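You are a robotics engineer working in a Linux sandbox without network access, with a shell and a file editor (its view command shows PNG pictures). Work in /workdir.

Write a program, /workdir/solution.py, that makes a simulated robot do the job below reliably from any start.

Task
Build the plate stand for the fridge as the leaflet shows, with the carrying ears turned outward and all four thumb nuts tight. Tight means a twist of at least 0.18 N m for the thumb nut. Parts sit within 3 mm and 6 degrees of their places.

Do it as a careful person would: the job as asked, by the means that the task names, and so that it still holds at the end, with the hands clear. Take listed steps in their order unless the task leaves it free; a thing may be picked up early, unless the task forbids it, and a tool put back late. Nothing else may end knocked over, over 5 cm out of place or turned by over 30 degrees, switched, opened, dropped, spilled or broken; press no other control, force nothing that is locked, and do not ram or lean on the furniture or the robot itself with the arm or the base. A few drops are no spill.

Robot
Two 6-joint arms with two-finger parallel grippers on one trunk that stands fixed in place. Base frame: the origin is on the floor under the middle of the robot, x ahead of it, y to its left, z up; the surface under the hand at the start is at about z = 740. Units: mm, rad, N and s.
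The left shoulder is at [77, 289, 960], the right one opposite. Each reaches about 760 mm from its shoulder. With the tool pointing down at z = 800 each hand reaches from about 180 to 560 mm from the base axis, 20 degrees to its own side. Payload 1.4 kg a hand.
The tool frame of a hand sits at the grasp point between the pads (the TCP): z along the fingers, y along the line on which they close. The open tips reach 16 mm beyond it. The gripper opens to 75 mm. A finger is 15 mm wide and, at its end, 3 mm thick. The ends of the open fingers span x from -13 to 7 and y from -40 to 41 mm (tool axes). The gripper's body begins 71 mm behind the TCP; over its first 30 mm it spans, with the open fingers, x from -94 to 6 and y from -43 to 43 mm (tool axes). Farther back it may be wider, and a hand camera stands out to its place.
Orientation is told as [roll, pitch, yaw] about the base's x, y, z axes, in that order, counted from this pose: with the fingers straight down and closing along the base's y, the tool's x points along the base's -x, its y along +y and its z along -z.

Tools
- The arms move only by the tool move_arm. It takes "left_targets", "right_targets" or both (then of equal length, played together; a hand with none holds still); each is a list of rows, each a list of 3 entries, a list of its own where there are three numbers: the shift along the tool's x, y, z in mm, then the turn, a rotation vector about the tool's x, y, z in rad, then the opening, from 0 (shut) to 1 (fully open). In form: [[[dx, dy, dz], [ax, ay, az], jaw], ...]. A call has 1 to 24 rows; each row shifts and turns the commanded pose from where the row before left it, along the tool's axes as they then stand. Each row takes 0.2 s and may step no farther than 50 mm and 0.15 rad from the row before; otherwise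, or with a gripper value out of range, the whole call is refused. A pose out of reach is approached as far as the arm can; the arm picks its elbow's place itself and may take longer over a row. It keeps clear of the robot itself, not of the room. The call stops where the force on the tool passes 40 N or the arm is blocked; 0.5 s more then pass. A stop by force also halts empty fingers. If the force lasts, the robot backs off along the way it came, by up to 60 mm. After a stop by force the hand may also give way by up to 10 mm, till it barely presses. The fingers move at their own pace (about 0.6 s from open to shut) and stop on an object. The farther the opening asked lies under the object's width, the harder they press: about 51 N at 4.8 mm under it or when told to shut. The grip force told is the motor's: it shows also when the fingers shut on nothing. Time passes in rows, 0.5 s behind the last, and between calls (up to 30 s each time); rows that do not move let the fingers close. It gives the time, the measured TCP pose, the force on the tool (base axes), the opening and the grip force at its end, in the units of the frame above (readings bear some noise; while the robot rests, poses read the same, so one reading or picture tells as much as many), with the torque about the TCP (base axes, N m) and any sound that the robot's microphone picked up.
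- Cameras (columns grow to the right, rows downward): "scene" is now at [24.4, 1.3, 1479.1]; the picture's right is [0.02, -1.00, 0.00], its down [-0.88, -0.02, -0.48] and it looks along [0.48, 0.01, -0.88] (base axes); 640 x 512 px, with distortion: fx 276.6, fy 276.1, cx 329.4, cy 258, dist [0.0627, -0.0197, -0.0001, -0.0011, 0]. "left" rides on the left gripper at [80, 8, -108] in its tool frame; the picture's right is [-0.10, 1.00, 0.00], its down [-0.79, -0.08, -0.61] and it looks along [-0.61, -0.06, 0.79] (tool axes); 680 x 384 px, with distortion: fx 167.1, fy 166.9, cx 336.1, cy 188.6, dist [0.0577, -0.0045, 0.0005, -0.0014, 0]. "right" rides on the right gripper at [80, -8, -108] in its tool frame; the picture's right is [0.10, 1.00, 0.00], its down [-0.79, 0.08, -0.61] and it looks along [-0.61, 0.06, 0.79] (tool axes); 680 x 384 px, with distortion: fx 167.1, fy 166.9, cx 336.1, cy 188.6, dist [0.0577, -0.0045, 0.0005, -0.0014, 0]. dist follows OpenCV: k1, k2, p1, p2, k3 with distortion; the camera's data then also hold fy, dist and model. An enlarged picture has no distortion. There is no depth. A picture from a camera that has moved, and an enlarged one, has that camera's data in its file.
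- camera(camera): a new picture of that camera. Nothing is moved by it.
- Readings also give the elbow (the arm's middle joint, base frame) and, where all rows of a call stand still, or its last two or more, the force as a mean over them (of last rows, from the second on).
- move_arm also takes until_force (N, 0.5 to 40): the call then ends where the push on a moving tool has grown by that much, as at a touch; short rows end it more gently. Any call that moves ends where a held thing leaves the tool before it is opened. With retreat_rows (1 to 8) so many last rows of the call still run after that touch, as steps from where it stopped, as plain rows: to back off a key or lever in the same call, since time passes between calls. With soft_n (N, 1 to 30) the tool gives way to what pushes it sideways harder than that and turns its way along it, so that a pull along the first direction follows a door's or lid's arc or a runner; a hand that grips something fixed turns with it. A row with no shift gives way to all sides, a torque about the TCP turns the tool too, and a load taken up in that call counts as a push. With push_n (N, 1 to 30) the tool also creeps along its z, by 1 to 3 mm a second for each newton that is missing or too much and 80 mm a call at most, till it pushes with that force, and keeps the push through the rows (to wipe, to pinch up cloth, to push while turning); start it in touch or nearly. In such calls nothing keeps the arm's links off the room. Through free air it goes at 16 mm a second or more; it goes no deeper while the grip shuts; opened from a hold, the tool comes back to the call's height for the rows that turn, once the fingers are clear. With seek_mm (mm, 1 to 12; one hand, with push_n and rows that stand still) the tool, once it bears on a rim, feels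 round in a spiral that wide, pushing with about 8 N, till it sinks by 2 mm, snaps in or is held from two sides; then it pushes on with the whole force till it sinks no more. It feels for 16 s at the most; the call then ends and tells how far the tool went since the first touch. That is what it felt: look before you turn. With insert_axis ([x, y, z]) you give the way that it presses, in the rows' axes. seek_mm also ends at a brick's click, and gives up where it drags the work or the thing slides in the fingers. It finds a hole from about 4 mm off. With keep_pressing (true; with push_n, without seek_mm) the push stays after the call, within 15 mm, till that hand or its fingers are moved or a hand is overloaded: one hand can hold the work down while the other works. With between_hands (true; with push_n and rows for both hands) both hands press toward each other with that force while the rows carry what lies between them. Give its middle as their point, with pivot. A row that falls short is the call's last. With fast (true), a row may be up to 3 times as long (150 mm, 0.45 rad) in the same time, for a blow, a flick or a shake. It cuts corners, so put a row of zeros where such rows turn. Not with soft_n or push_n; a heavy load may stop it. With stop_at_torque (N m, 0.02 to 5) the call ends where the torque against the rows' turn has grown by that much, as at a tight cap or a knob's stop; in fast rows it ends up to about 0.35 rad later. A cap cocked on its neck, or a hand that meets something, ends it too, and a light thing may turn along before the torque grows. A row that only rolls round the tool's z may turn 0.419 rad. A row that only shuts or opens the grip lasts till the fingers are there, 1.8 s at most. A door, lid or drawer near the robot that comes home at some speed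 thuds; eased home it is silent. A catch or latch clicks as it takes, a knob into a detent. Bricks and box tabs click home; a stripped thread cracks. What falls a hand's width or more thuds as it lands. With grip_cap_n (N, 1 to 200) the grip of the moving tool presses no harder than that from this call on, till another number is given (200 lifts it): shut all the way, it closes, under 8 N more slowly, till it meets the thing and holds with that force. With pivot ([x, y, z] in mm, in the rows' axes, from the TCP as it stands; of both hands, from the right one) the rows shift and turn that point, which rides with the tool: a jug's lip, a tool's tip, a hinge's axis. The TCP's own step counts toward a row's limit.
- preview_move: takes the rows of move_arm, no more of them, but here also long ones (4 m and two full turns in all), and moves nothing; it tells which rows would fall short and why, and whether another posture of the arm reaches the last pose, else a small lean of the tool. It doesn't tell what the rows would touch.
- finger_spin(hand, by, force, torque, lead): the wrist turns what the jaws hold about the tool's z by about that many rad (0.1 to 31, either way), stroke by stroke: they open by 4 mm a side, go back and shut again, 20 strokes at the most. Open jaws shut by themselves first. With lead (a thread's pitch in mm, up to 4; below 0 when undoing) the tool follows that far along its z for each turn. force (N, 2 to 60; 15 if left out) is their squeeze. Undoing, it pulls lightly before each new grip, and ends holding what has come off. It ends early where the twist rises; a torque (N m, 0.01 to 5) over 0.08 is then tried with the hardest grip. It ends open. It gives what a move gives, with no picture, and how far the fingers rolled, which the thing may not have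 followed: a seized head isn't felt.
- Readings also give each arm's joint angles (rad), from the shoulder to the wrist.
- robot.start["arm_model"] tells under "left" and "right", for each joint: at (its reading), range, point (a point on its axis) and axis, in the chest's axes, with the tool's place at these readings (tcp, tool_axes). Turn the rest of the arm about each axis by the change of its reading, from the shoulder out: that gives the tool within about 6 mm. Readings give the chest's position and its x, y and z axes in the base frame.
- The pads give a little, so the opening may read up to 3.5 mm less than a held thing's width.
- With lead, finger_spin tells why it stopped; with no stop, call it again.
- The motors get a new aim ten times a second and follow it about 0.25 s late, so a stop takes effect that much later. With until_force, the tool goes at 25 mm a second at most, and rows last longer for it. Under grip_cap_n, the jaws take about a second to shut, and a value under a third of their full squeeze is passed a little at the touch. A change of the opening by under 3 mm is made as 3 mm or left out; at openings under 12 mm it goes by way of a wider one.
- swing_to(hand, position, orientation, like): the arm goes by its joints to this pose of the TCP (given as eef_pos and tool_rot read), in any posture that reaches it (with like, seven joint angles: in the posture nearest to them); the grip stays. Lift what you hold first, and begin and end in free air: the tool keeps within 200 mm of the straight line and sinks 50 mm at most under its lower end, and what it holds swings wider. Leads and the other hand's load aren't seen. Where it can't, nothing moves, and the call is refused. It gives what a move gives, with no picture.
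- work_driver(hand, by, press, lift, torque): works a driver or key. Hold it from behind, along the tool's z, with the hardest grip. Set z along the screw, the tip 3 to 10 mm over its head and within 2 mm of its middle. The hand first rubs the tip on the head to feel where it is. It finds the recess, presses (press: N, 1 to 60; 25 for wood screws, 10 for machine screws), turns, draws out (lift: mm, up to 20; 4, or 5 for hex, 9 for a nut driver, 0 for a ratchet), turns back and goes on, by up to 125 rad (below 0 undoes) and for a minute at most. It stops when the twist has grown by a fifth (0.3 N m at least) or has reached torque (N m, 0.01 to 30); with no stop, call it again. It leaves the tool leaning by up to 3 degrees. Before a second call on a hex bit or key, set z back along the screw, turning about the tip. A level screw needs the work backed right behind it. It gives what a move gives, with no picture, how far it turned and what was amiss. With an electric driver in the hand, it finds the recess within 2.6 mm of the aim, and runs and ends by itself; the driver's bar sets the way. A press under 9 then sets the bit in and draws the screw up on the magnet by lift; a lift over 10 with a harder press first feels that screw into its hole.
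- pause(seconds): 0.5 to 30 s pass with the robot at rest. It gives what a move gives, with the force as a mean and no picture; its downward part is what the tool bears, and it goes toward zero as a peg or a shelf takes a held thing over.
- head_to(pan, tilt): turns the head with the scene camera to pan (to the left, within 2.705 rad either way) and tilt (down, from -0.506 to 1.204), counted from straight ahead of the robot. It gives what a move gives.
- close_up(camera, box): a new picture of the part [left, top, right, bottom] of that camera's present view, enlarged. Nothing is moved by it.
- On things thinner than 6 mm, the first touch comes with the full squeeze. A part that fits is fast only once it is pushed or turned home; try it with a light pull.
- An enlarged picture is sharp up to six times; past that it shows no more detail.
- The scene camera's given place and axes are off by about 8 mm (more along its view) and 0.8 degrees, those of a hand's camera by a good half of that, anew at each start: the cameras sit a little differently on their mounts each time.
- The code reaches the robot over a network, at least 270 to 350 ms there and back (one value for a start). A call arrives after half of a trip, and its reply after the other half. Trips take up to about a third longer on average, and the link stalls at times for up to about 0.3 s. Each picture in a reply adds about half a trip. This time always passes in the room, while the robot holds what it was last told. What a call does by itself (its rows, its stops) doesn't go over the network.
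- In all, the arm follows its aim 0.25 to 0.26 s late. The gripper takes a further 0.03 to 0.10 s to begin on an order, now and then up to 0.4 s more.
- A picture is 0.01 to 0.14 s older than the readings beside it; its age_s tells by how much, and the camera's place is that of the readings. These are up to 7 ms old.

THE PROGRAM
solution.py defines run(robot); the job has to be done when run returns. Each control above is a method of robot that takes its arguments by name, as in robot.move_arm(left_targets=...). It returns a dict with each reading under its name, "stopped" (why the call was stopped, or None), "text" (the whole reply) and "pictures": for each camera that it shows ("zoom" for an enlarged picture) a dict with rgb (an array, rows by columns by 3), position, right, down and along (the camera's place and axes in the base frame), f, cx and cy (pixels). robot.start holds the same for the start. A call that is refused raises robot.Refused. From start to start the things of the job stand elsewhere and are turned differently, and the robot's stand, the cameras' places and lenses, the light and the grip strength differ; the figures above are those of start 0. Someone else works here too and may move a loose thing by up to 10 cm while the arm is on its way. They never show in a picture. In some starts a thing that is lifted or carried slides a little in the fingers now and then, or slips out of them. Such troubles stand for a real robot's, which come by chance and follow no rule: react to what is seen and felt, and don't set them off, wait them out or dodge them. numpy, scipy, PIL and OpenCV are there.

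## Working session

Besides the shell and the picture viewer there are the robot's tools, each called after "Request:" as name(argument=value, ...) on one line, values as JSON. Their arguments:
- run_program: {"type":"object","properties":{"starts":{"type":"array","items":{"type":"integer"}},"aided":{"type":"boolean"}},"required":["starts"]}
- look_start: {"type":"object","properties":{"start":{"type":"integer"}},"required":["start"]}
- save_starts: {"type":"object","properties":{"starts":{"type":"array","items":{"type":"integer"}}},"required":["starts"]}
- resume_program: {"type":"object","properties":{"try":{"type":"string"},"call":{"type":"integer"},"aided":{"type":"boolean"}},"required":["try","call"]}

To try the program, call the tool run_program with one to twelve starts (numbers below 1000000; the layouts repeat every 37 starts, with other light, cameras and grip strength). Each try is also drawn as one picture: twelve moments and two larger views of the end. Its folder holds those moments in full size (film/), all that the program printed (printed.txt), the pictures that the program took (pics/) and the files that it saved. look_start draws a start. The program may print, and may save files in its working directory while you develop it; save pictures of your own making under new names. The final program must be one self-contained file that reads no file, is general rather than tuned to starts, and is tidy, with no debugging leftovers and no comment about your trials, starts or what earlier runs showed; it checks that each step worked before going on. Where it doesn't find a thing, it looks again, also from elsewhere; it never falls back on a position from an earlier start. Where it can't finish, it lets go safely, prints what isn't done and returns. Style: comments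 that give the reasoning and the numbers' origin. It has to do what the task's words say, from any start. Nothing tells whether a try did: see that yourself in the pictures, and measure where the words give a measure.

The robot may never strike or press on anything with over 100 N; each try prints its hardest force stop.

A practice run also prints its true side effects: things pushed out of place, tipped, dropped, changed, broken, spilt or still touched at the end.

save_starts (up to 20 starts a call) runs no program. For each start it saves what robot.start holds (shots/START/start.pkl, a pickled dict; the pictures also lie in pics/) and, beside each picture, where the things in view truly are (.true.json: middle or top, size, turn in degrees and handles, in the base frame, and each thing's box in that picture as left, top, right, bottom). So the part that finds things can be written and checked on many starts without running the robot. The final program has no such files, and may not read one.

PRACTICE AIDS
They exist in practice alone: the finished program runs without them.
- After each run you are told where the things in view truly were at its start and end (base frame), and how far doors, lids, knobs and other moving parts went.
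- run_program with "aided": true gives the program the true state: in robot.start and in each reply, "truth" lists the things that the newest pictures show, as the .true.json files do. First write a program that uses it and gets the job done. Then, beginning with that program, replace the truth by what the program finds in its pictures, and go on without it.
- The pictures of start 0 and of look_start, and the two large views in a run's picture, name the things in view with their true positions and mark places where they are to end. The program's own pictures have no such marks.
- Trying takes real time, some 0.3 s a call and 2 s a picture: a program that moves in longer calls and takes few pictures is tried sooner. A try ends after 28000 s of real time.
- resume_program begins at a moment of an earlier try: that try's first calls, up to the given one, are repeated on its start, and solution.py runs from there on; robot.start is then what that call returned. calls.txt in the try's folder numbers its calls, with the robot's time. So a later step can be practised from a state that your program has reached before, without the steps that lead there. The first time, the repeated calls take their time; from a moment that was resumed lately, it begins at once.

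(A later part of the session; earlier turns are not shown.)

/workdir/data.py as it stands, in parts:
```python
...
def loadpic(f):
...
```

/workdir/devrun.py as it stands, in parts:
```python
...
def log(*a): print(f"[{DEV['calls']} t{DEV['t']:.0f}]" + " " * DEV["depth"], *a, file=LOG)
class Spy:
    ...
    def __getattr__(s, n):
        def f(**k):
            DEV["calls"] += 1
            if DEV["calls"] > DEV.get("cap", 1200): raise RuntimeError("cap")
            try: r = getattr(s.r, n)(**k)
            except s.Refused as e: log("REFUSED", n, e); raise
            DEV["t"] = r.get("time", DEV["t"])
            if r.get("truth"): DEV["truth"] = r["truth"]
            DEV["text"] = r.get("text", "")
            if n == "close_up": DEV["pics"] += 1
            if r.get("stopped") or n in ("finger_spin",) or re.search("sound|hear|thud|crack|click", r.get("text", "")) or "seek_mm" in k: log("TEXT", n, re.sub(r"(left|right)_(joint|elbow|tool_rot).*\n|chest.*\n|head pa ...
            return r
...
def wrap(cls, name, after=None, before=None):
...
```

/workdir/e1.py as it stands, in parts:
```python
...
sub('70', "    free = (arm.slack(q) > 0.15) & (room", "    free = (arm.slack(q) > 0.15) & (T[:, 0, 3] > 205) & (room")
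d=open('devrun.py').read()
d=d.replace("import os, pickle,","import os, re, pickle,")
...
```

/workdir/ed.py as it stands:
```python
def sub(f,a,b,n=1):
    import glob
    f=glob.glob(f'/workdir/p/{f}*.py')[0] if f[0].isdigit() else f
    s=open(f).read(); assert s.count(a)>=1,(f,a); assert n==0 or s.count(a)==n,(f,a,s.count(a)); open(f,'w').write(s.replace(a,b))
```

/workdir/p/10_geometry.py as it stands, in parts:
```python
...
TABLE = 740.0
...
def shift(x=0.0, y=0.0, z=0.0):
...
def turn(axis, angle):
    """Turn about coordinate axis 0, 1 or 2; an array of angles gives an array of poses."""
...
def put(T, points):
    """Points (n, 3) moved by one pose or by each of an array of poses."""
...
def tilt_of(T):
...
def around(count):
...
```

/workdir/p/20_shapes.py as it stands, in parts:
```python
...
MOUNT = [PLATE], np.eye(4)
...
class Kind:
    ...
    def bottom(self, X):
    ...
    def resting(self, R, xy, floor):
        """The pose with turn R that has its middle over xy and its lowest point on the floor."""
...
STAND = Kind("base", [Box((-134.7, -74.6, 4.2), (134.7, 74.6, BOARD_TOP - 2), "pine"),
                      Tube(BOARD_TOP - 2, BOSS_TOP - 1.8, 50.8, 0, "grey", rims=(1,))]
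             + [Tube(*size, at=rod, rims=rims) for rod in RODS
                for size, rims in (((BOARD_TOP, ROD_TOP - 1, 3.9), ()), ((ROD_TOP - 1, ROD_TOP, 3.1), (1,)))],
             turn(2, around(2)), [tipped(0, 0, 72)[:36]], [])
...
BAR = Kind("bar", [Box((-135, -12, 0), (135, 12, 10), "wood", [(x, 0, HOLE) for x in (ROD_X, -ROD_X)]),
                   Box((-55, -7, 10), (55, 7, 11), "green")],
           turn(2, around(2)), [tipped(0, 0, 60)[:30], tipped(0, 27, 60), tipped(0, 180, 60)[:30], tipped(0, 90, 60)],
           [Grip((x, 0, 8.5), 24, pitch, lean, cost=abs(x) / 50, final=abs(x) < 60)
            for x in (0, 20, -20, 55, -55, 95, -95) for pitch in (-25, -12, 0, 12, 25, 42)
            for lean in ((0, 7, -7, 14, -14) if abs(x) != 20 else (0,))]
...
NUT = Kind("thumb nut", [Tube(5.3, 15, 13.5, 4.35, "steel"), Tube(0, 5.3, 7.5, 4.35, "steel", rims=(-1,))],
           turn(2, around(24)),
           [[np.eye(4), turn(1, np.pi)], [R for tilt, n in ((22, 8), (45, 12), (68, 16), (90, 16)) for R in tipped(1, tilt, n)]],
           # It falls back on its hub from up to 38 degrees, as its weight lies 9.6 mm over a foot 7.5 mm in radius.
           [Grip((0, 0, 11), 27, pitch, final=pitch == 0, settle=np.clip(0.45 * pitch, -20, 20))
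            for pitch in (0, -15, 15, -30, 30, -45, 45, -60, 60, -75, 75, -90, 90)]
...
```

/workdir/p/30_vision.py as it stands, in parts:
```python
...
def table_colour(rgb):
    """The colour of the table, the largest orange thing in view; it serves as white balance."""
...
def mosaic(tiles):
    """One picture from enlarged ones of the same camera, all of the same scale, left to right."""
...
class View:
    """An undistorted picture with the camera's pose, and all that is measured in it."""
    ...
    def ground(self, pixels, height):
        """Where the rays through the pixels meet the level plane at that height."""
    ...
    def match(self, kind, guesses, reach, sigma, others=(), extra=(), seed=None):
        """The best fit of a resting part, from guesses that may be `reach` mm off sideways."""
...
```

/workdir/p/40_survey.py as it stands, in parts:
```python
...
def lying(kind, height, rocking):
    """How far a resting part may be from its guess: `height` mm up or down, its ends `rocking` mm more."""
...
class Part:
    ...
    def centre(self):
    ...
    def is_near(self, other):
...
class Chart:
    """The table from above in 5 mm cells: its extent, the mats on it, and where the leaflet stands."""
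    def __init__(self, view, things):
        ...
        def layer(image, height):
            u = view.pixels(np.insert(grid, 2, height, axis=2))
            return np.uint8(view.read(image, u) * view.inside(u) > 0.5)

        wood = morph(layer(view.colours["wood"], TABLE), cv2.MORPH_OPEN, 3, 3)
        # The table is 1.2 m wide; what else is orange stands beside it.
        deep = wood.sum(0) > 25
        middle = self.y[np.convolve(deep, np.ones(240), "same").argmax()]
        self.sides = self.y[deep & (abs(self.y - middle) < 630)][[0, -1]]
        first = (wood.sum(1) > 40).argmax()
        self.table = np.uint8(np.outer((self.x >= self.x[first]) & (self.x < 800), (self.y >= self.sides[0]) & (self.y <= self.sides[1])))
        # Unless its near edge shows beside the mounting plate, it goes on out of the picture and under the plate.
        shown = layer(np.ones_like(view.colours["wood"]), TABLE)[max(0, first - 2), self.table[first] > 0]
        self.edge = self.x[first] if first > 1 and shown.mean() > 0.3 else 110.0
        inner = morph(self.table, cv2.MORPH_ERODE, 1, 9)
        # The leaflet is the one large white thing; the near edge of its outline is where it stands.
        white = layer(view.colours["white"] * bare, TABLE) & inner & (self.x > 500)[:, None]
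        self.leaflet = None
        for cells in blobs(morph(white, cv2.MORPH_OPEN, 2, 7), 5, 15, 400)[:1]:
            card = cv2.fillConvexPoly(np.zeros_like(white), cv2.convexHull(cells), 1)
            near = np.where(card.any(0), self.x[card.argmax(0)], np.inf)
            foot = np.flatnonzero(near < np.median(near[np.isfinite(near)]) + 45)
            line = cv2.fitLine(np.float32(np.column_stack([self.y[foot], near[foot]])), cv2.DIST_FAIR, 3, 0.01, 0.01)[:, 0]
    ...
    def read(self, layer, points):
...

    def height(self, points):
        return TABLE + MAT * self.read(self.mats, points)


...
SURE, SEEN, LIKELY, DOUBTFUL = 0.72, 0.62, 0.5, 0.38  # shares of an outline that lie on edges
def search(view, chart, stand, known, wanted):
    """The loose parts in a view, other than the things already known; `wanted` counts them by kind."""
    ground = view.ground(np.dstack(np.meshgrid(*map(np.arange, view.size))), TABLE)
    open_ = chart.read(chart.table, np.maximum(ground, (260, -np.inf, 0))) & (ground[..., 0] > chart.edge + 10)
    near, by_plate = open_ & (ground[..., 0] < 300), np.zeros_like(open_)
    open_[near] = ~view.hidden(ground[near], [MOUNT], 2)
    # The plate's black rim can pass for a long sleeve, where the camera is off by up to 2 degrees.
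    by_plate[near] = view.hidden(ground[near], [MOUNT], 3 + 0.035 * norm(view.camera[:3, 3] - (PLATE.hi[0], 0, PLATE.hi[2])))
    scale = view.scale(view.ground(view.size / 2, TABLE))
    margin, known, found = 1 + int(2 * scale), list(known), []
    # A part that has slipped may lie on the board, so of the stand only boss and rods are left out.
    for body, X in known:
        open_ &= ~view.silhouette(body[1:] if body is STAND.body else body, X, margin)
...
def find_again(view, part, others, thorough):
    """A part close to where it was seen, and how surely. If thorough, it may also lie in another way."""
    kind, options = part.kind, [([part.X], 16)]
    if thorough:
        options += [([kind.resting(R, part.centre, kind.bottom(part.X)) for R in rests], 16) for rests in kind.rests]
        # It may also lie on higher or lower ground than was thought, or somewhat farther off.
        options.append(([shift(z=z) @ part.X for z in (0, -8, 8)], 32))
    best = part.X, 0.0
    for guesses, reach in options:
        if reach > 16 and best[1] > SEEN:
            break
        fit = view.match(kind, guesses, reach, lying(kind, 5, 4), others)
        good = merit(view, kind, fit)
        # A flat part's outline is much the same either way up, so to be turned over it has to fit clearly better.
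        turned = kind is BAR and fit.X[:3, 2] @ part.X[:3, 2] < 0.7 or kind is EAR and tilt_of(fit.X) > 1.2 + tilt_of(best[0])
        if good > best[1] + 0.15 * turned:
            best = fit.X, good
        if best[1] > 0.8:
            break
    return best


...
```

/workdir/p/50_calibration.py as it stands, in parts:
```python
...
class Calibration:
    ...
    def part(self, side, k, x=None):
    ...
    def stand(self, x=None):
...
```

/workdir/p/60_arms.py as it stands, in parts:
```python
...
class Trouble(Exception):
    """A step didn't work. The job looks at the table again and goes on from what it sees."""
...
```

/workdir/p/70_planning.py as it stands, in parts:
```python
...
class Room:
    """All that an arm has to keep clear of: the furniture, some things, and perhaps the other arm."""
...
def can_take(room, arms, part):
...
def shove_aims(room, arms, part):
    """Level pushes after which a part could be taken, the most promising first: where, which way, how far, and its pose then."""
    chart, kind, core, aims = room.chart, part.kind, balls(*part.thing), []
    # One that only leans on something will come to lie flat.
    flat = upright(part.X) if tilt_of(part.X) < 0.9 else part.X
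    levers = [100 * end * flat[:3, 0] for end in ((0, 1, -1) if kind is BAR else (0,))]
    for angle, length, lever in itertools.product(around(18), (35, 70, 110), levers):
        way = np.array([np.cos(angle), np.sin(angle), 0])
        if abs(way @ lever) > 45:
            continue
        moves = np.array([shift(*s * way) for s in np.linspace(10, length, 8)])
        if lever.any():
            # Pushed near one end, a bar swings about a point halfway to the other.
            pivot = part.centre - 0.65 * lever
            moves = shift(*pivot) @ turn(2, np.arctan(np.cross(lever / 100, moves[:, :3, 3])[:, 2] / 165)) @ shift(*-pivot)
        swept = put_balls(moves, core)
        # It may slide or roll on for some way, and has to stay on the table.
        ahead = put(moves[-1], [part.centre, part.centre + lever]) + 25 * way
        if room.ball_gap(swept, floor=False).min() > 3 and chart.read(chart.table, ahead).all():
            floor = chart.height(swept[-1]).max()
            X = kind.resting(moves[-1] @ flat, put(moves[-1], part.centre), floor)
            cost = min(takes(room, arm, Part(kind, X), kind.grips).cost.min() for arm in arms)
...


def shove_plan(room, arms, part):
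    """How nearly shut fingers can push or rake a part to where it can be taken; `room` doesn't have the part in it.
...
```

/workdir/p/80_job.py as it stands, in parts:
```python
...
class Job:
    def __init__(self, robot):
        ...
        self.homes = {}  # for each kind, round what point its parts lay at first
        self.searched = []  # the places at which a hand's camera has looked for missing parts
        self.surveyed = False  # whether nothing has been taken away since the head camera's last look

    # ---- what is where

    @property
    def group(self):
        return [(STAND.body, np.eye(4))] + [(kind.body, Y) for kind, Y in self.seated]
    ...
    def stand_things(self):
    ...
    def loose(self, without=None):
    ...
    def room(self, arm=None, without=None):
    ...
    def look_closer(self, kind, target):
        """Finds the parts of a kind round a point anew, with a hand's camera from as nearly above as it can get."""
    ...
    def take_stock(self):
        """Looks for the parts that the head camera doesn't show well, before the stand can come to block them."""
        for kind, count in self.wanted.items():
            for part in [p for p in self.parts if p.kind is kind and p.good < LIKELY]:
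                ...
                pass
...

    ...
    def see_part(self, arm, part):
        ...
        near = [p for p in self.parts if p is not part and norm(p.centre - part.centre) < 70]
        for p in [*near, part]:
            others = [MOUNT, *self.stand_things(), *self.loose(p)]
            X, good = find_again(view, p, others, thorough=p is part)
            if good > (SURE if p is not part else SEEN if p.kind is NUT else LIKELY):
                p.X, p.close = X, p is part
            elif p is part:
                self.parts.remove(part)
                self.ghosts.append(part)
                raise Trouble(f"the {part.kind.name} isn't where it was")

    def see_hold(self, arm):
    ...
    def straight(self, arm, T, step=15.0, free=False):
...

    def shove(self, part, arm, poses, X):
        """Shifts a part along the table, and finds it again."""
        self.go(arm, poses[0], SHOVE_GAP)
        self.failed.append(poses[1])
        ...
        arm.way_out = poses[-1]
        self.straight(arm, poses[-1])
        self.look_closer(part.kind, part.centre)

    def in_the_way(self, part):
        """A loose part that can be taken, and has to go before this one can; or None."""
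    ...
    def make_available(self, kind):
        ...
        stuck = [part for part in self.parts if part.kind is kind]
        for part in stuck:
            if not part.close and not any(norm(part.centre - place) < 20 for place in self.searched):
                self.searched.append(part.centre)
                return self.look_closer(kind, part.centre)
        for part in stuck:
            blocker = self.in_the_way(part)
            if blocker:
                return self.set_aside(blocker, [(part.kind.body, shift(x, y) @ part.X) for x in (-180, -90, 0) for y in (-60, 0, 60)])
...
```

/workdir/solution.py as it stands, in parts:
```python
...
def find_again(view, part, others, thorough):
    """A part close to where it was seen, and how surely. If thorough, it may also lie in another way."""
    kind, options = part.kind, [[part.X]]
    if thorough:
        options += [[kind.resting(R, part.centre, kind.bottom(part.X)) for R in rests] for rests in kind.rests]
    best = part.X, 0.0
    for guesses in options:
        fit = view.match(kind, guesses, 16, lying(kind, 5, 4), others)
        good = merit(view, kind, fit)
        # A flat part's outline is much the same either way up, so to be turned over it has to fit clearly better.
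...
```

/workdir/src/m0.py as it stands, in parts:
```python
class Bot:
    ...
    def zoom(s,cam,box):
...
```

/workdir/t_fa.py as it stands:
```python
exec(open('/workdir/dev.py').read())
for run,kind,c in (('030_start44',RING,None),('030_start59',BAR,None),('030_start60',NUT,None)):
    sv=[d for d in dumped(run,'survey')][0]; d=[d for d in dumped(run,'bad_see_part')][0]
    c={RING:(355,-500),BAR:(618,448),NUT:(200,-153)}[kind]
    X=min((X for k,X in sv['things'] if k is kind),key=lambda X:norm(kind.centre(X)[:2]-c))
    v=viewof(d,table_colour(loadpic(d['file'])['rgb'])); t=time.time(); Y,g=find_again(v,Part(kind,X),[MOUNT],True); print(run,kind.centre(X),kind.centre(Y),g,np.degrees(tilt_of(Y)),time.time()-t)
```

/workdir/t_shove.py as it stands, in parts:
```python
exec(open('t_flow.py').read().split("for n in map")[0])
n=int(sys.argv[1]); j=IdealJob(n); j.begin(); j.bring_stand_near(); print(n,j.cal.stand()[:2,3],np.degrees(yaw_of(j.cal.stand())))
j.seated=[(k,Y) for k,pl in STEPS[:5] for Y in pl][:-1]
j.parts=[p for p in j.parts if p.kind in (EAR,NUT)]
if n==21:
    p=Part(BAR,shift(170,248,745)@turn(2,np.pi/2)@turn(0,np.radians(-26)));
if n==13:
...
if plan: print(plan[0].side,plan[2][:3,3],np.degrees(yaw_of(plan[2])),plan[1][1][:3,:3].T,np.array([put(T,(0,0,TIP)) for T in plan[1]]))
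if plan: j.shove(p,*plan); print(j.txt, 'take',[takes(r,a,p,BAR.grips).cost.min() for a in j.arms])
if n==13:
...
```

```bash
cd /workdir; export OMP_NUM_THREADS=1; python - <<'E'
exec(open('ed.py').read())
sub('40','''        first = (wood.sum(1) > 40).argmax()
        self.table = np.uint8(np.outer((self.x >= self.x[first]) & (self.x < 800), (self.y >= self.sides[0]) & (self.y <= self.sides[1])))
        # Unless its near edge shows beside the mounting plate, it goes on out of the picture and under the plate.
        shown = layer(np.ones_like(view.colours["wood"]), TABLE)[max(0, first - 2), self.table[first] > 0]
        self.edge = self.x[first] if first > 1 and shown.mean() > 0.3 else 110.0
''','''        across = (self.y >= self.sides[0]) & (self.y <= self.sides[1])
        self.table = np.uint8(np.outer((self.x >= self.x[wood.sum(1) > 40][0]) & (self.x < 800), across))
        # Unless its near edge shows beside the mounting plate, it goes on out of the picture and under the plate.
        shown = layer(np.ones_like(view.colours["wood"]), TABLE) * (across & (abs(self.y) > 530))
        self.edge = 5 + self.x[(self.x < 280) & (shown.sum(1) > 8) & ((shown & wood).sum(1) < 0.2 * shown.sum(1))].max(initial=105)
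''')
E
(python t_sv3.py 030_start{39,54,60,58,44,56} &  python t_sv3.py 027_start{63,64,65,66,67,68}; wait)
cat >> t_fa.py <<'E'
    P=mosaic([loadpic(f) for f in sorted(glob.glob(f'runs/{run}/pics/*zoom.png'))[:3]]); B=sv['things'][0][1]; ch=Chart(View(P,sv['camera'],table_colour(P['rgb']),[MOUNT]),[(STAND.body,B)])
    t=time.time(); print('   ',[(p.centre,p.good,np.degrees(tilt_of(p.X))) for p in search(v,ch,B,[],{kind:1})],time.time()-t)
E
python t_fa.py
```

```text
z 743 027_start63 edge 205.0 [1, 4, 4, 4, 2, 4] []
z 731 030_start39 edge 185.0 [1, 4, 4, 4, 2, 4] []
z 734 027_start64 edge 110.0 [1, 4, 4, 4, 2, 4] [('th', 187, -202, 0.8), ('th', 195, -274, 0.8)]
z 742 030_start54 edge 200.0 [1, 4, 4, 4, 2, 4] [('lo', 547, -259, 0.46)]
z 734 027_start65 edge 195.0 [1, 4, 4, 4, 2, 4] []
z 732 030_start60 edge 110.0 [1, 4, 4, 4, 2, 4] [('ea', 217, 201, 0.58), ('th', 207, -146, 0.77)]
z 743 027_start66 edge 110.0 [1, 4, 4, 4, 2, 4] [('ea', 185, 283, 0.81), ('ea', 195, 461, 0.74), ('th', 181, -118, 0.41)]
z 747 030_start58 edge 110.0 [1, 4, 3, 4, 2, 4] [('th', 186, -392, 0.59)]
z 754 027_start67 edge 165.0 [1, 4, 4, 4, 2, 4] []
z 743 027_start68 edge 110.0 [1, 4, 4, 4, 2, 4] []
z 750 030_start44 edge 245.0 [1, 4, 4, 4, 2, 4] [('ri', 358, -497, 0.54)]
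z 730 030_start56 edge 110.0 [1, 4, 4, 4, 2, 4] []
030_start44 [ 354.92 -499.58  751.59] [ 339.53 -506.97  754.77] 0.661577582359314 5.868642680731916 0.30311036109924316
    [(array([ 339.67, -506.95,  754.08]), 0.6666666865348816, np.float64(6.323262883427944))] 0.38010573387145996
030_start59 [617.81 447.52 747.54] [602.23 444.15 752.83] 0.4248490035533905 27.22149401156043 1.3051609992980957
    [(array([596.33, 448.93, 752.7 ]), 0.5549899339675903, np.float64(4.930585279692558))] 1.399233102798462
030_start60 [ 199.77 -153.42  758.56] [ 177.44 -158.86  741.38] 0.5940675735473633 33.01916166209585 0.492173433303833
    [(array([ 175.5 , -160.7 ,  749.14]), 0.7351265549659729, np.float64(5.057036341339848))] 0.4028174877166748
```

```bash
cd /workdir; export OMP_NUM_THREADS=1; python - <<'E'
exec(open('ed.py').read())
sub('40','''    kind, options = part.kind, [([part.X], 16)]
    if thorough:
        options += [([kind.resting(R, part.centre, kind.bottom(part.X)) for R in rests], 16) for rests in kind.rests]
        # It may also lie on higher or lower ground than was thought, or somewhat farther off.
        options.append(([shift(z=z) @ part.X for z in (0, -8, 8)], 32))
    best = part.X, 0.0
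    for guesses, reach in options:
        if reach > 16 and best[1] > SEEN:
            break
        fit = view.match(kind, guesses, reach, lying(kind, 5, 4), others)
''','''    kind, options = part.kind, [[part.X]]
    if thorough:
        options += [[kind.resting(R, part.centre, kind.bottom(part.X)) for R in rests] for rests in kind.rests]
    best = part.X, 0.0
    for guesses in options:
        fit = view.match(kind, guesses, 16, lying(kind, 5, 4), others)
''')
sub('80','''        for p in [*near, part]:
            others = [MOUNT, *self.stand_things(), *self.loose(p)]
            X, good = find_again(view, p, others, thorough=p is part)
            if good > (SURE if p is not part else SEEN if p.kind is NUT else LIKELY):
                p.X, p.close = X, p is part
            elif p is part:
                self.parts.remove(part)
                self.ghosts.append(part)
                raise Trouble(f"the {part.kind.name} isn't where it was")
''','''        for p in near:
            X, good = find_again(view, p, [MOUNT, *self.stand_things(), *self.loose(p)], thorough=False)
            if good > SURE:
                p.X, p.close = X, False
        others = self.stand_things() + self.loose(part)
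        X, good = find_again(view, part, [MOUNT, *others], thorough=True)
        if good < SEEN:
            # It may lie farther off than that looks.
            for found in search(view, self.chart, self.cal.stand(), others, {part.kind: 1}):
                if found.good > good and not any(found.is_near(p) for p in self.parts if p is not part):
                    X, good = found.X, found.good
        if good < (SEEN if part.kind is NUT else LIKELY):
            self.parts.remove(part)
            self.ghosts.append(part)
            raise Trouble(f"the {part.kind.name} isn't where it was")
        part.X, part.close = X, True
''')
sub('70','''    levers = [100 * end * flat[:3, 0] for end in ((0, 1, -1) if kind is BAR else (0,))]
    for angle, length, lever in itertools.product(around(18), (35, 70, 110), levers):
        way = np.array([np.cos(angle), np.sin(angle), 0])
        if abs(way @ lever) > 45:
            continue
''','''    ways = turn(2, around(18))[:, :3, 0]
    pushes = list(itertools.product(ways, (35, 70, 110), [np.zeros(3)]))
    if kind is BAR:
        # A finger would slide along it, unless it pushes nearly across it, or on its end.
        ends = np.outer((1, -1), flat[:3, 0])
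        pushes = [*itertools.product(ways[abs(ways @ ends[0]) < 0.45], (35, 70, 110), [np.zeros(3), *100 * ends]),
                  *itertools.product(ends, (70, 110, 150, 190), [np.zeros(3)])]
    for way, length, lever in pushes:
''')
E
sed -i 's/shift(170,248,745)/shift(168,240,745)/' t_shove.py; python t_shove.py 21 2>&1 | tail -22
```

```text
21 [310.  10.] 88.0
take [np.float64(inf), np.float64(inf)] None
[(array([166., 240.]), array([1., 0.]), 35), (array([166., 240.]), array([0.94, 0.34]), 35), (array([166., 240.]), array([ 0.94, -0.34]), 35), (array([166., 340.]), array([1., 0.]), 35), (array([166., 340.]), array([0.94, 0.34]), 35), (array([166., 340.]), array([ 0.94, -0.34]), 35)] 4.796069383621216
31.462531805038452
left [179.08 238.59 748.  ] 78.02386755579664 [[ 0.    1.   -0.  ]
 [ 0.7  -0.   -0.72]
 [-0.72  0.   -0.7 ]] [[191.22 340.   789.29]
 [144.59 340.   744.  ]
 [152.39 340.   744.  ]
 [160.19 340.   744.  ]
 [167.99 340.   744.  ]
 [175.79 340.   744.  ]
 [183.59 340.   752.  ]
 [230.22 340.   797.29]]
 look take [np.float64(8.184576645398586), np.float64(inf)]
```

```bash
cd /workdir; export OMP_NUM_THREADS=1; python - <<'E'
exec(open('ed.py').read())
sub('40','''    open_ = chart.read(chart.table, np.maximum(ground, (260, -np.inf, 0))) & (ground[..., 0] > chart.edge + 10)
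''','''    open_ = chart.on_table(ground)
''')
sub('40','''    def height(self, points):
''','''    def on_table(self, points):
        return self.read(self.table, np.maximum(points, (260, -np.inf, 0))) & (points[..., 0] > self.edge + 10)

    def height(self, points):
''')
sub('70','chart.read(chart.table, ahead).all()','chart.on_table(ahead).all()')
E
sed -i 's/^j.seated=/j.chart.edge=110; j.seated=/' t_shove.py; python t_shove.py 21 2>&1 | tail -22
```

```text
21 [310.  10.] 88.0
take [np.float64(inf), np.float64(inf)] None
[(array([166., 240.]), array([0., 1.]), 110), (array([166., 240.]), array([0., 1.]), 150), (array([166., 240.]), array([0., 1.]), 190), (array([166., 240.]), array([1., 0.]), 35), (array([166., 240.]), array([0.94, 0.34]), 35), (array([166., 240.]), array([ 0.94, -0.34]), 35), (array([166., 340.]), array([1., 0.]), 35), (array([166., 340.]), array([0.94, 0.34]), 35)] 5.6347150802612305
41.110137939453125
left [179.08 238.59 748.  ] 78.02386755579664 [[ 0.    1.   -0.  ]
 [ 0.7  -0.   -0.72]
 [-0.72  0.   -0.7 ]] [[191.22 340.   789.29]
 [144.59 340.   744.  ]
 [152.39 340.   744.  ]
 [160.19 340.   744.  ]
 [167.99 340.   744.  ]
 [175.79 340.   744.  ]
 [183.59 340.   752.  ]
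 [230.22 340.   797.29]]
 look take [np.float64(8.184576645398586), np.float64(inf)]
```

```bash
cd /workdir; export OMP_NUM_THREADS=1; python - <<'E'
exec(open('ed.py').read())
sub('80','''        """Looks for the parts that the head camera doesn't show well, before the stand can come to block them."""
''','''        """Finds what the head camera doesn't show well, and frees what lies by the mounting plate, before the stand comes near."""
''')
sub('80','''                pass
            self.searched = []
''','''                pass
            self.searched = []
        for _ in range(3):
            caught = [p for p in self.parts if p.close and p.centre[0] < 230 and not can_take(Room(self.chart, []), self.arms, p)]
            if not any(map(self.shove, caught)):
                break
''')
sub('80','''    def shove(self, part, arm, poses, X):
        """Shifts a part along the table, and finds it again."""
''','''    def shove(self, part):
        """Pushes a part along the table to where it can be taken, and finds it again. False if there is no way."""
        # A sleeve that stands would only topple, or be forced against its peg.
        plan = np.ptp(put(part.X, part.kind.corners)[:, 2]) < 50 and shove_plan(self.room(without=part), self.arms, part)
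        if not plan:
            return False
        arm, poses, X = plan
''')
sub('80','''        self.straight(arm, poses[-1])
        self.look_closer(part.kind, part.centre)
''','''        self.straight(arm, poses[-1])
        self.look_closer(part.kind, part.centre)
        return True
''')
sub('80','''        for part in stuck:
            # A sleeve that stands would only topple, or be forced against its peg.
            lies = np.ptp(put(part.X, kind.corners)[:, 2]) < 50
            plan = part.close and lies and shove_plan(self.room(without=part), self.arms, part)
            if plan:
                return self.shove(part, *plan)
        if sum(''','''        if any(self.shove(part) for part in stuck if part.close):
            return None
        if sum(''')
s=open('devrun.py').read()
import re
s=re.sub(r'wrap\(Job, "shove".*\n','wrap(Job, "shove", lambda s, r, part: log("TEXT SHOVED", r, part.centre), lambda s, part: log("TEXT SHOVE", part.kind.name, part.centre))\n',s)
s=s.replace('DEV.get("cap", 1200)','DEV.get("cap", 1080)')
open('devrun.py','w').write(s)
E
sed -i 's/j.begin(); j.bring_stand_near();/j.begin();/; s/^if plan: j.shove(p,\*plan);/if 0:/; s/j.seated=\[.*/j.seated=[]/; s/^j.parts=\[p for p in j.parts if p.kind in (EAR,NUT)\]//' t_shove.py; python t_shove.py 21 2>&1 | tail -22
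```

```text
21 [404.  25.] 88.0
take [np.float64(inf), np.float64(inf)] None
[(array([166., 240.]), array([0., 1.]), 110), (array([166., 240.]), array([0., 1.]), 150), (array([166., 240.]), array([0., 1.]), 190), (array([166., 240.]), array([1., 0.]), 35), (array([166., 140.]), array([0.94, 0.34]), 70), (array([166., 140.]), array([ 0.94, -0.34]), 70), (array([166., 140.]), array([1., 0.]), 35), (array([166., 140.]), array([1., 0.]), 70)] 5.609652757644653
14.218795776367188
right [165.59 350.   740.  ] 90.0 [[-0.93 -0.04  0.38]
 [ 0.04  0.98  0.22]
 [-0.38  0.22 -0.9 ]] [[190.07  73.86 802.53]
 [165.59  88.   744.  ]
 [165.59 112.4  744.  ]
 [165.59 136.8  744.  ]
 [165.59 161.2  744.  ]
 [165.59 185.6  744.  ]
 [165.59 210.   744.  ]
 [190.07 195.86 802.53]]
```

```bash
cd /workdir && ./build.sh devrun.py && python -c "import ast;ast.parse(open('solution.py').read());print('ok')" && wc -l solution.py p/*.py && cat devrun.py && cat build.sh L.sh
```

```text
ok
  2926 solution.py
   142 p/10_geometry.py
   276 p/20_shapes.py
   274 p/30_vision.py
   260 p/40_survey.py
   124 p/50_calibration.py
   241 p/60_arms.py
   615 p/70_planning.py
   857 p/80_job.py
  5715 total


# ======================= development wrapper
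import os, re, pickle, time, traceback, glob
np.set_printoptions(precision=2, suppress=True, linewidth=200)
LOG = open("log.txt", "a", buffering=1)
FRAMES = open("frames.pkl", "ab")
os.makedirs("ov", exist_ok=True); os.makedirs("st", exist_ok=True)
DEV = dict(calls=0, pics=0, view=None, t=0, truth=[], depth=0, fits=[])
def log(*a): print(f"[{DEV['calls']} t{DEV['t']:.0f}]" + " " * DEV["depth"], *a, file=LOG)
class Spy:
    def __init__(s, r): s.r = r; s.start = r.start; s.Refused = r.Refused
    def __getattr__(s, n):
        def f(**k):
            DEV["calls"] += 1
            if DEV["calls"] > DEV.get("cap", 1080): raise RuntimeError("cap")
            try: r = getattr(s.r, n)(**k)
            except s.Refused as e: log("REFUSED", n, e); raise
            DEV["t"] = r.get("time", DEV["t"])
            if r.get("truth"): DEV["truth"] = r["truth"]
            DEV["text"] = r.get("text", "")
            if n == "close_up": DEV["pics"] += 1
            if r.get("stopped") or n in ("finger_spin",) or re.search("sound|hear|thud|crack|click", r.get("text", "")) or "seek_mm" in k: log("TEXT", n, re.sub(r"(left|right)_(joint|elbow|tool_rot).*\n|chest.*\n|head pan.*", "", r["text"]).replace("\n", " | ")[:900])
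            return r
        return f
_vi = View.__init__
def _view_init(s, *a, **k): _vi(s, *a, **k); DEV["view"] = s; DEV["fits"] = []
View.__init__ = _view_init
_vf = View.fit
def _view_fit(s, *a, **k): f = _vf(s, *a, **k); DEV["fits"].append(f.good); return f
View.fit = _view_fit
def overlay(name, things, others=(), **more):
    v = DEV["view"]; bodies = {id(k.body): k.name for k in [STAND, *KIT]}
    pickle.dump(dict(name=name, call=DEV["calls"], pic=DEV["pics"], camera=v.camera, screens=[X for _, X in v.screens], truth=DEV["truth"], things=[(bodies[id(b)], X) for b, X in things], **more), FRAMES); FRAMES.flush()
    v = DEV["view"]; im = v.rgb[..., ::-1].copy()
    for t in things:
        for u in v.outline([t], [o for o in [*things, *others] if o is not t], gap=4)[1]: cv2.circle(im, tuple(np.round(u).astype(int)), 0, (0, 0, 255), -1)
    cv2.imwrite(f"ov/{DEV['calls']:04d}_{name}.jpg", im, [1, 92])
TN = {"base": "plate stand base", "ring": "plate ring", "bar": "plate bar", "ear": "carrying ear"}
def vs_truth(kind, X):
    c = put(X, (0, 0, 96)) if kind is STAND else kind.centre(X)
    T = [t for t in DEV["truth"] if t["name"] == TN.get(kind.name, kind.name)]
    if not T: return ""
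    t = min(T, key=lambda t: norm(c - t["centre"]))
    return f"err {c - t['centre']} tilt {t.get('tilt')} dyaw {(np.degrees(yaw_of(X)) - t['yaw'] + 45) % 90 - 45:.1f}"
def true_miss(kind, stand, X):
    """estimated minus true place of a part relative to the stand"""
    out = []
    for name, c in ((TN.get(kind.name, kind.name), kind.centre(stand @ X)), (TN["base"], put(stand, (0, 0, 96)))):
        T = [t for t in DEV["truth"] if t["name"] == name]
        if not T: return ""
        t = min(T, key=lambda t: norm(c - t["centre"])); out.append((c - t["centre"], t))
    return f"BIAS {stand[:3, :3].T @ (out[0][0] - out[1][0])} truetilt {out[0][1].get('tilt')}"
def wrap(cls, name, after=None, before=None):
    f = getattr(cls, name)
    def g(s, *a, **k):
        if before: before(s, *a, **k)
        DEV["depth"] += 1
        try: r = f(s, *a, **k)
        except SETBACKS as e:
            if not hasattr(e, "told"):
                if not isinstance(e, Trouble): log("TROUBLE ARITH", traceback.format_exc())
                e.told = 1; log("TROUBLE in", name, e, np.array(DEV["fits"][-6:]))
                if name.startswith("see"): overlay("bad_" + name, [])
            raise
        finally: DEV["depth"] -= 1
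        if after:
            try: after(s, r, *a, **k)
            except Exception: log("devfail", traceback.format_exc())
        return r
    setattr(cls, name, g)
def x6(T): x = untwist(T); return np.r_[x[:3], np.degrees(x[3:])]
def force(arm): return np.array(arm.rig.state[arm.side + "_contact_force"])
def a_stand(s, r, arm, view=None, also=()):
    log("stand", arm.side, np.array(DEV["fits"][-3:]), "local", x6(inv(s.cal.stand()) @ r), vs_truth(STAND, r))
    overlay("stand", [(b, r @ Y) for b, Y in s.group] + s.in_hand(arm))
    if arm.part:
        X = inv(r) @ arm.pose @ inv(arm.hold); h = put(X, arm.part.kind.holes)
        rods = np.array(RODS + [(0, 0)]); log("  holes off", np.array([p[:2] - rods[norm(rods - p[:2], axis=1).argmin()] for p in h]).ravel(), "z", h[:, 2], "tilt %.1f" % np.degrees(min(tilt_of(X), np.pi - tilt_of(X))), true_miss(arm.part.kind, r, X))
wrap(Job, "see_stand", a_stand)
def a_hold(s, r, arm):
    log("hold", arm.side, "%.1f good %.2f n %d" % (arm.opening, r.good, r.count), "vs grip", x6(inv(arm.grip.held) @ arm.hold), vs_truth(arm.part.kind, arm.pose @ inv(arm.hold))); overlay("hold", s.in_hand(arm), tool=arm.pose, prior=DEV["prior"], opening=arm.opening)
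wrap(Job, "see_hold", a_hold, lambda s, arm: DEV.update(prior=arm.hold))
def b_part(s, arm, part): DEV["was"] = part.centre
def a_part(s, r, arm, part):
    log("part", part.kind.name, part.centre, "moved", part.centre - DEV["was"], "tilt %.0f" % np.degrees(tilt_of(part.X)), "%.2f" % max(DEV["fits"][-4:]), vs_truth(part.kind, part.X)); overlay("part", s.loose())
wrap(Job, "see_part", a_part, b_part)
def a_survey(s, r, *a):
    log("survey", s.cal.stand()[:2, 3], "%.0f" % np.degrees(yaw_of(s.cal.stand())), vs_truth(STAND, s.cal.stand()), [(p.kind.name[:2], *map(int, p.centre), int(np.degrees(tilt_of(p.X))), round(p.good, 2)) for p in s.parts]); overlay("survey", s.stand_things() + s.loose())
wrap(Job, "survey", a_survey)
def a_closer(s, r, kind, target): log("CLOSER", target, [(p.kind.name[:2], *map(int, p.centre), int(np.degrees(tilt_of(p.X))), round(p.good, 2)) for p in s.parts if p.close]); overlay("closer", s.stand_things() + s.loose())
wrap(Job, "look_closer", a_closer)
def a_feel(s, r, arm, X, radius): log("feel", radius, "off", (put(arm.pose @ inv(arm.hold), arm.part.kind.holes) - put(X, arm.part.kind.holes)).ravel(), "F", force(arm))
wrap(Job, "feel_down", a_feel)
def _view_fit2(s, *a, **k): f = _view_fit(s, *a, **k); DEV["fit"] = f; return f
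View.fit = _view_fit2
def a_seated(s, r, arm, kind, Y):
    f = DEV["fit"]; log("SEATED" if r is not None else "SEATED NOT", kind.name, "good %.2f n %d" % (f.good, f.count), x6(inv(s.cal.stand() @ Y) @ f.X), vs_truth(kind, s.cal.stand() @ Y)); overlay("seated", s.stand_things() + [(kind.body, f.X)])
wrap(Job, "see_seat", a_seated)
wrap(Job, "straight", lambda s, r, arm, T, *a, **k: log("straight", T[:3, 3], "off", (arm.pose - T)[:3, 3], "%.1f deg" % np.degrees(angle_between(T, arm.pose)), "F", force(arm)))
wrap(Job, "travel", lambda s, r, arm, T, *a, **k: log("travel", arm.side, T[:3, 3], "off", (arm.pose - T)[:3, 3]))
wrap(Job, "calibrate", lambda s, r, arm: log("cal", arm.side, (s.cal.x[Calibration.ARM[arm.side]:][:18].reshape(3, 6) * [1, 1, 1, 57, 57, 57]).ravel()))
for n in ("carry_stand", "seat", "put_down", "set_aside", "screw", "let_go", "recover", "hunt", "hand_over", "lower"):
    if hasattr(Job, n): wrap(Job, n, None, lambda s, *a, n=n, **k: log(n.upper()))
wrap(Job, "pick", lambda s, r, arm, *a: log("picked pitch %.0f" % np.degrees(tilt_of(arm.hold @ DOWN))), lambda s, arm, part, *a: log("PICK", arm.side, part.kind.name, part.centre))
wrap(Arm, "has_strayed", lambda s, r: r and log("TEXT STRAYED", s.side, (s.aim - s.read - s.sag) * 1000, s.read, re.sub(r"(left|right)_(joint|elbow|tool_rot|wrist|opening|gripper).*\n|chest.*\n|head pan.*", "", DEV["text"]).replace("\n", " | ")[:500]))
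def a_nut(s, r, arm, X): log("nut", "%.2f" % max(DEV["fits"])); overlay("nut", [(NUT.body, r)])
wrap(Job, "see_nut", a_nut)
wrap(Job, "tighten", lambda s, r, arm, X, *a: log("TEXT TIGHTEN most %.2f at %.2f" % r, put(inv(s.cal.stand()), X[:3, 3])))
wrap(Job, "turn_nut", lambda s, r, arm, X, at, start, end, sq: log("turn %.2f-%.2f" % (start, end), sq, "z %.1f" % (X[2, 3] - TABLE), "tq %.2f" % arm.torque, force(arm), arm.opening))
wrap(Job, "shove", lambda s, r, part: log("TEXT SHOVED", r, part.centre), lambda s, part: log("TEXT SHOVE", part.kind.name, part.centre))
wrap(Job, "take_stock", lambda s, r: log("STOCK done"))
wrap(Job, "give_up", None, lambda s, e: log("TROUBLE GIVE UP", e))
for n in ("survey", "choose", "make_available", "bring_stand_near", "screw_anew", "begin"): wrap(Job, n)
KINDS = {k.name: k for k in [STAND, *KIT]}
class P(pickle.Pickler):
    def persistent_id(s, o):
        if isinstance(o, Kind): return o.name
        if isinstance(o, Spy): return "robot"
        if isinstance(o, type) and o.__name__ in globals() and o.__module__ == Job.__module__: return "class " + o.__name__
def save_state(s, *a, **k):
    log("STATE saved; cpu %.0f" % time.process_time()); P(open(f"st/{DEV['calls']}.pkl", "wb")).dump(s)
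wrap(Job, "advance", None, save_state)
RESUME = None
def run(robot):
    spy = Spy(robot)
    if "experiment" in globals(): experiment(int(os.getcwd().split("start")[-1]))
    try:
        if RESUME:
            class U(pickle.Unpickler):
                def persistent_load(s, i): return spy if i == "robot" else globals()[i[6:]] if i.startswith("class ") else KINDS[i]
            job = U(open(RESUME, "rb")).load(); DEV["calls"] = int(os.path.basename(RESUME)[:-4]); job.assemble()
        else:
            Job(spy).build()
    except Exception:
        log(traceback.format_exc()); print(traceback.format_exc()[-600:])
    log("END cpu %.0f" % time.process_time(), DEV["pics"], "pics")
#!/bin/sh
cd /workdir; cat p/[1-9]*.py "$@" > ${OUT:-solution.py}
#!/bin/sh
# compact log: L.sh run_dir [pattern]
grep -E "${2:-PICK|part |hold |feel|holes off|SEATED|TROUBLE|TEXT|REFUSED|RECOVER|PUT_DOWN|SET_ASIDE|HUNT|HAND_OVER|END}" runs/$1/log.txt | sed -E 's/np.float(32|64)//g; s/array//g; s/ +/ /g; s/\[ /[/g' | cut -c1-${W:-190}
```

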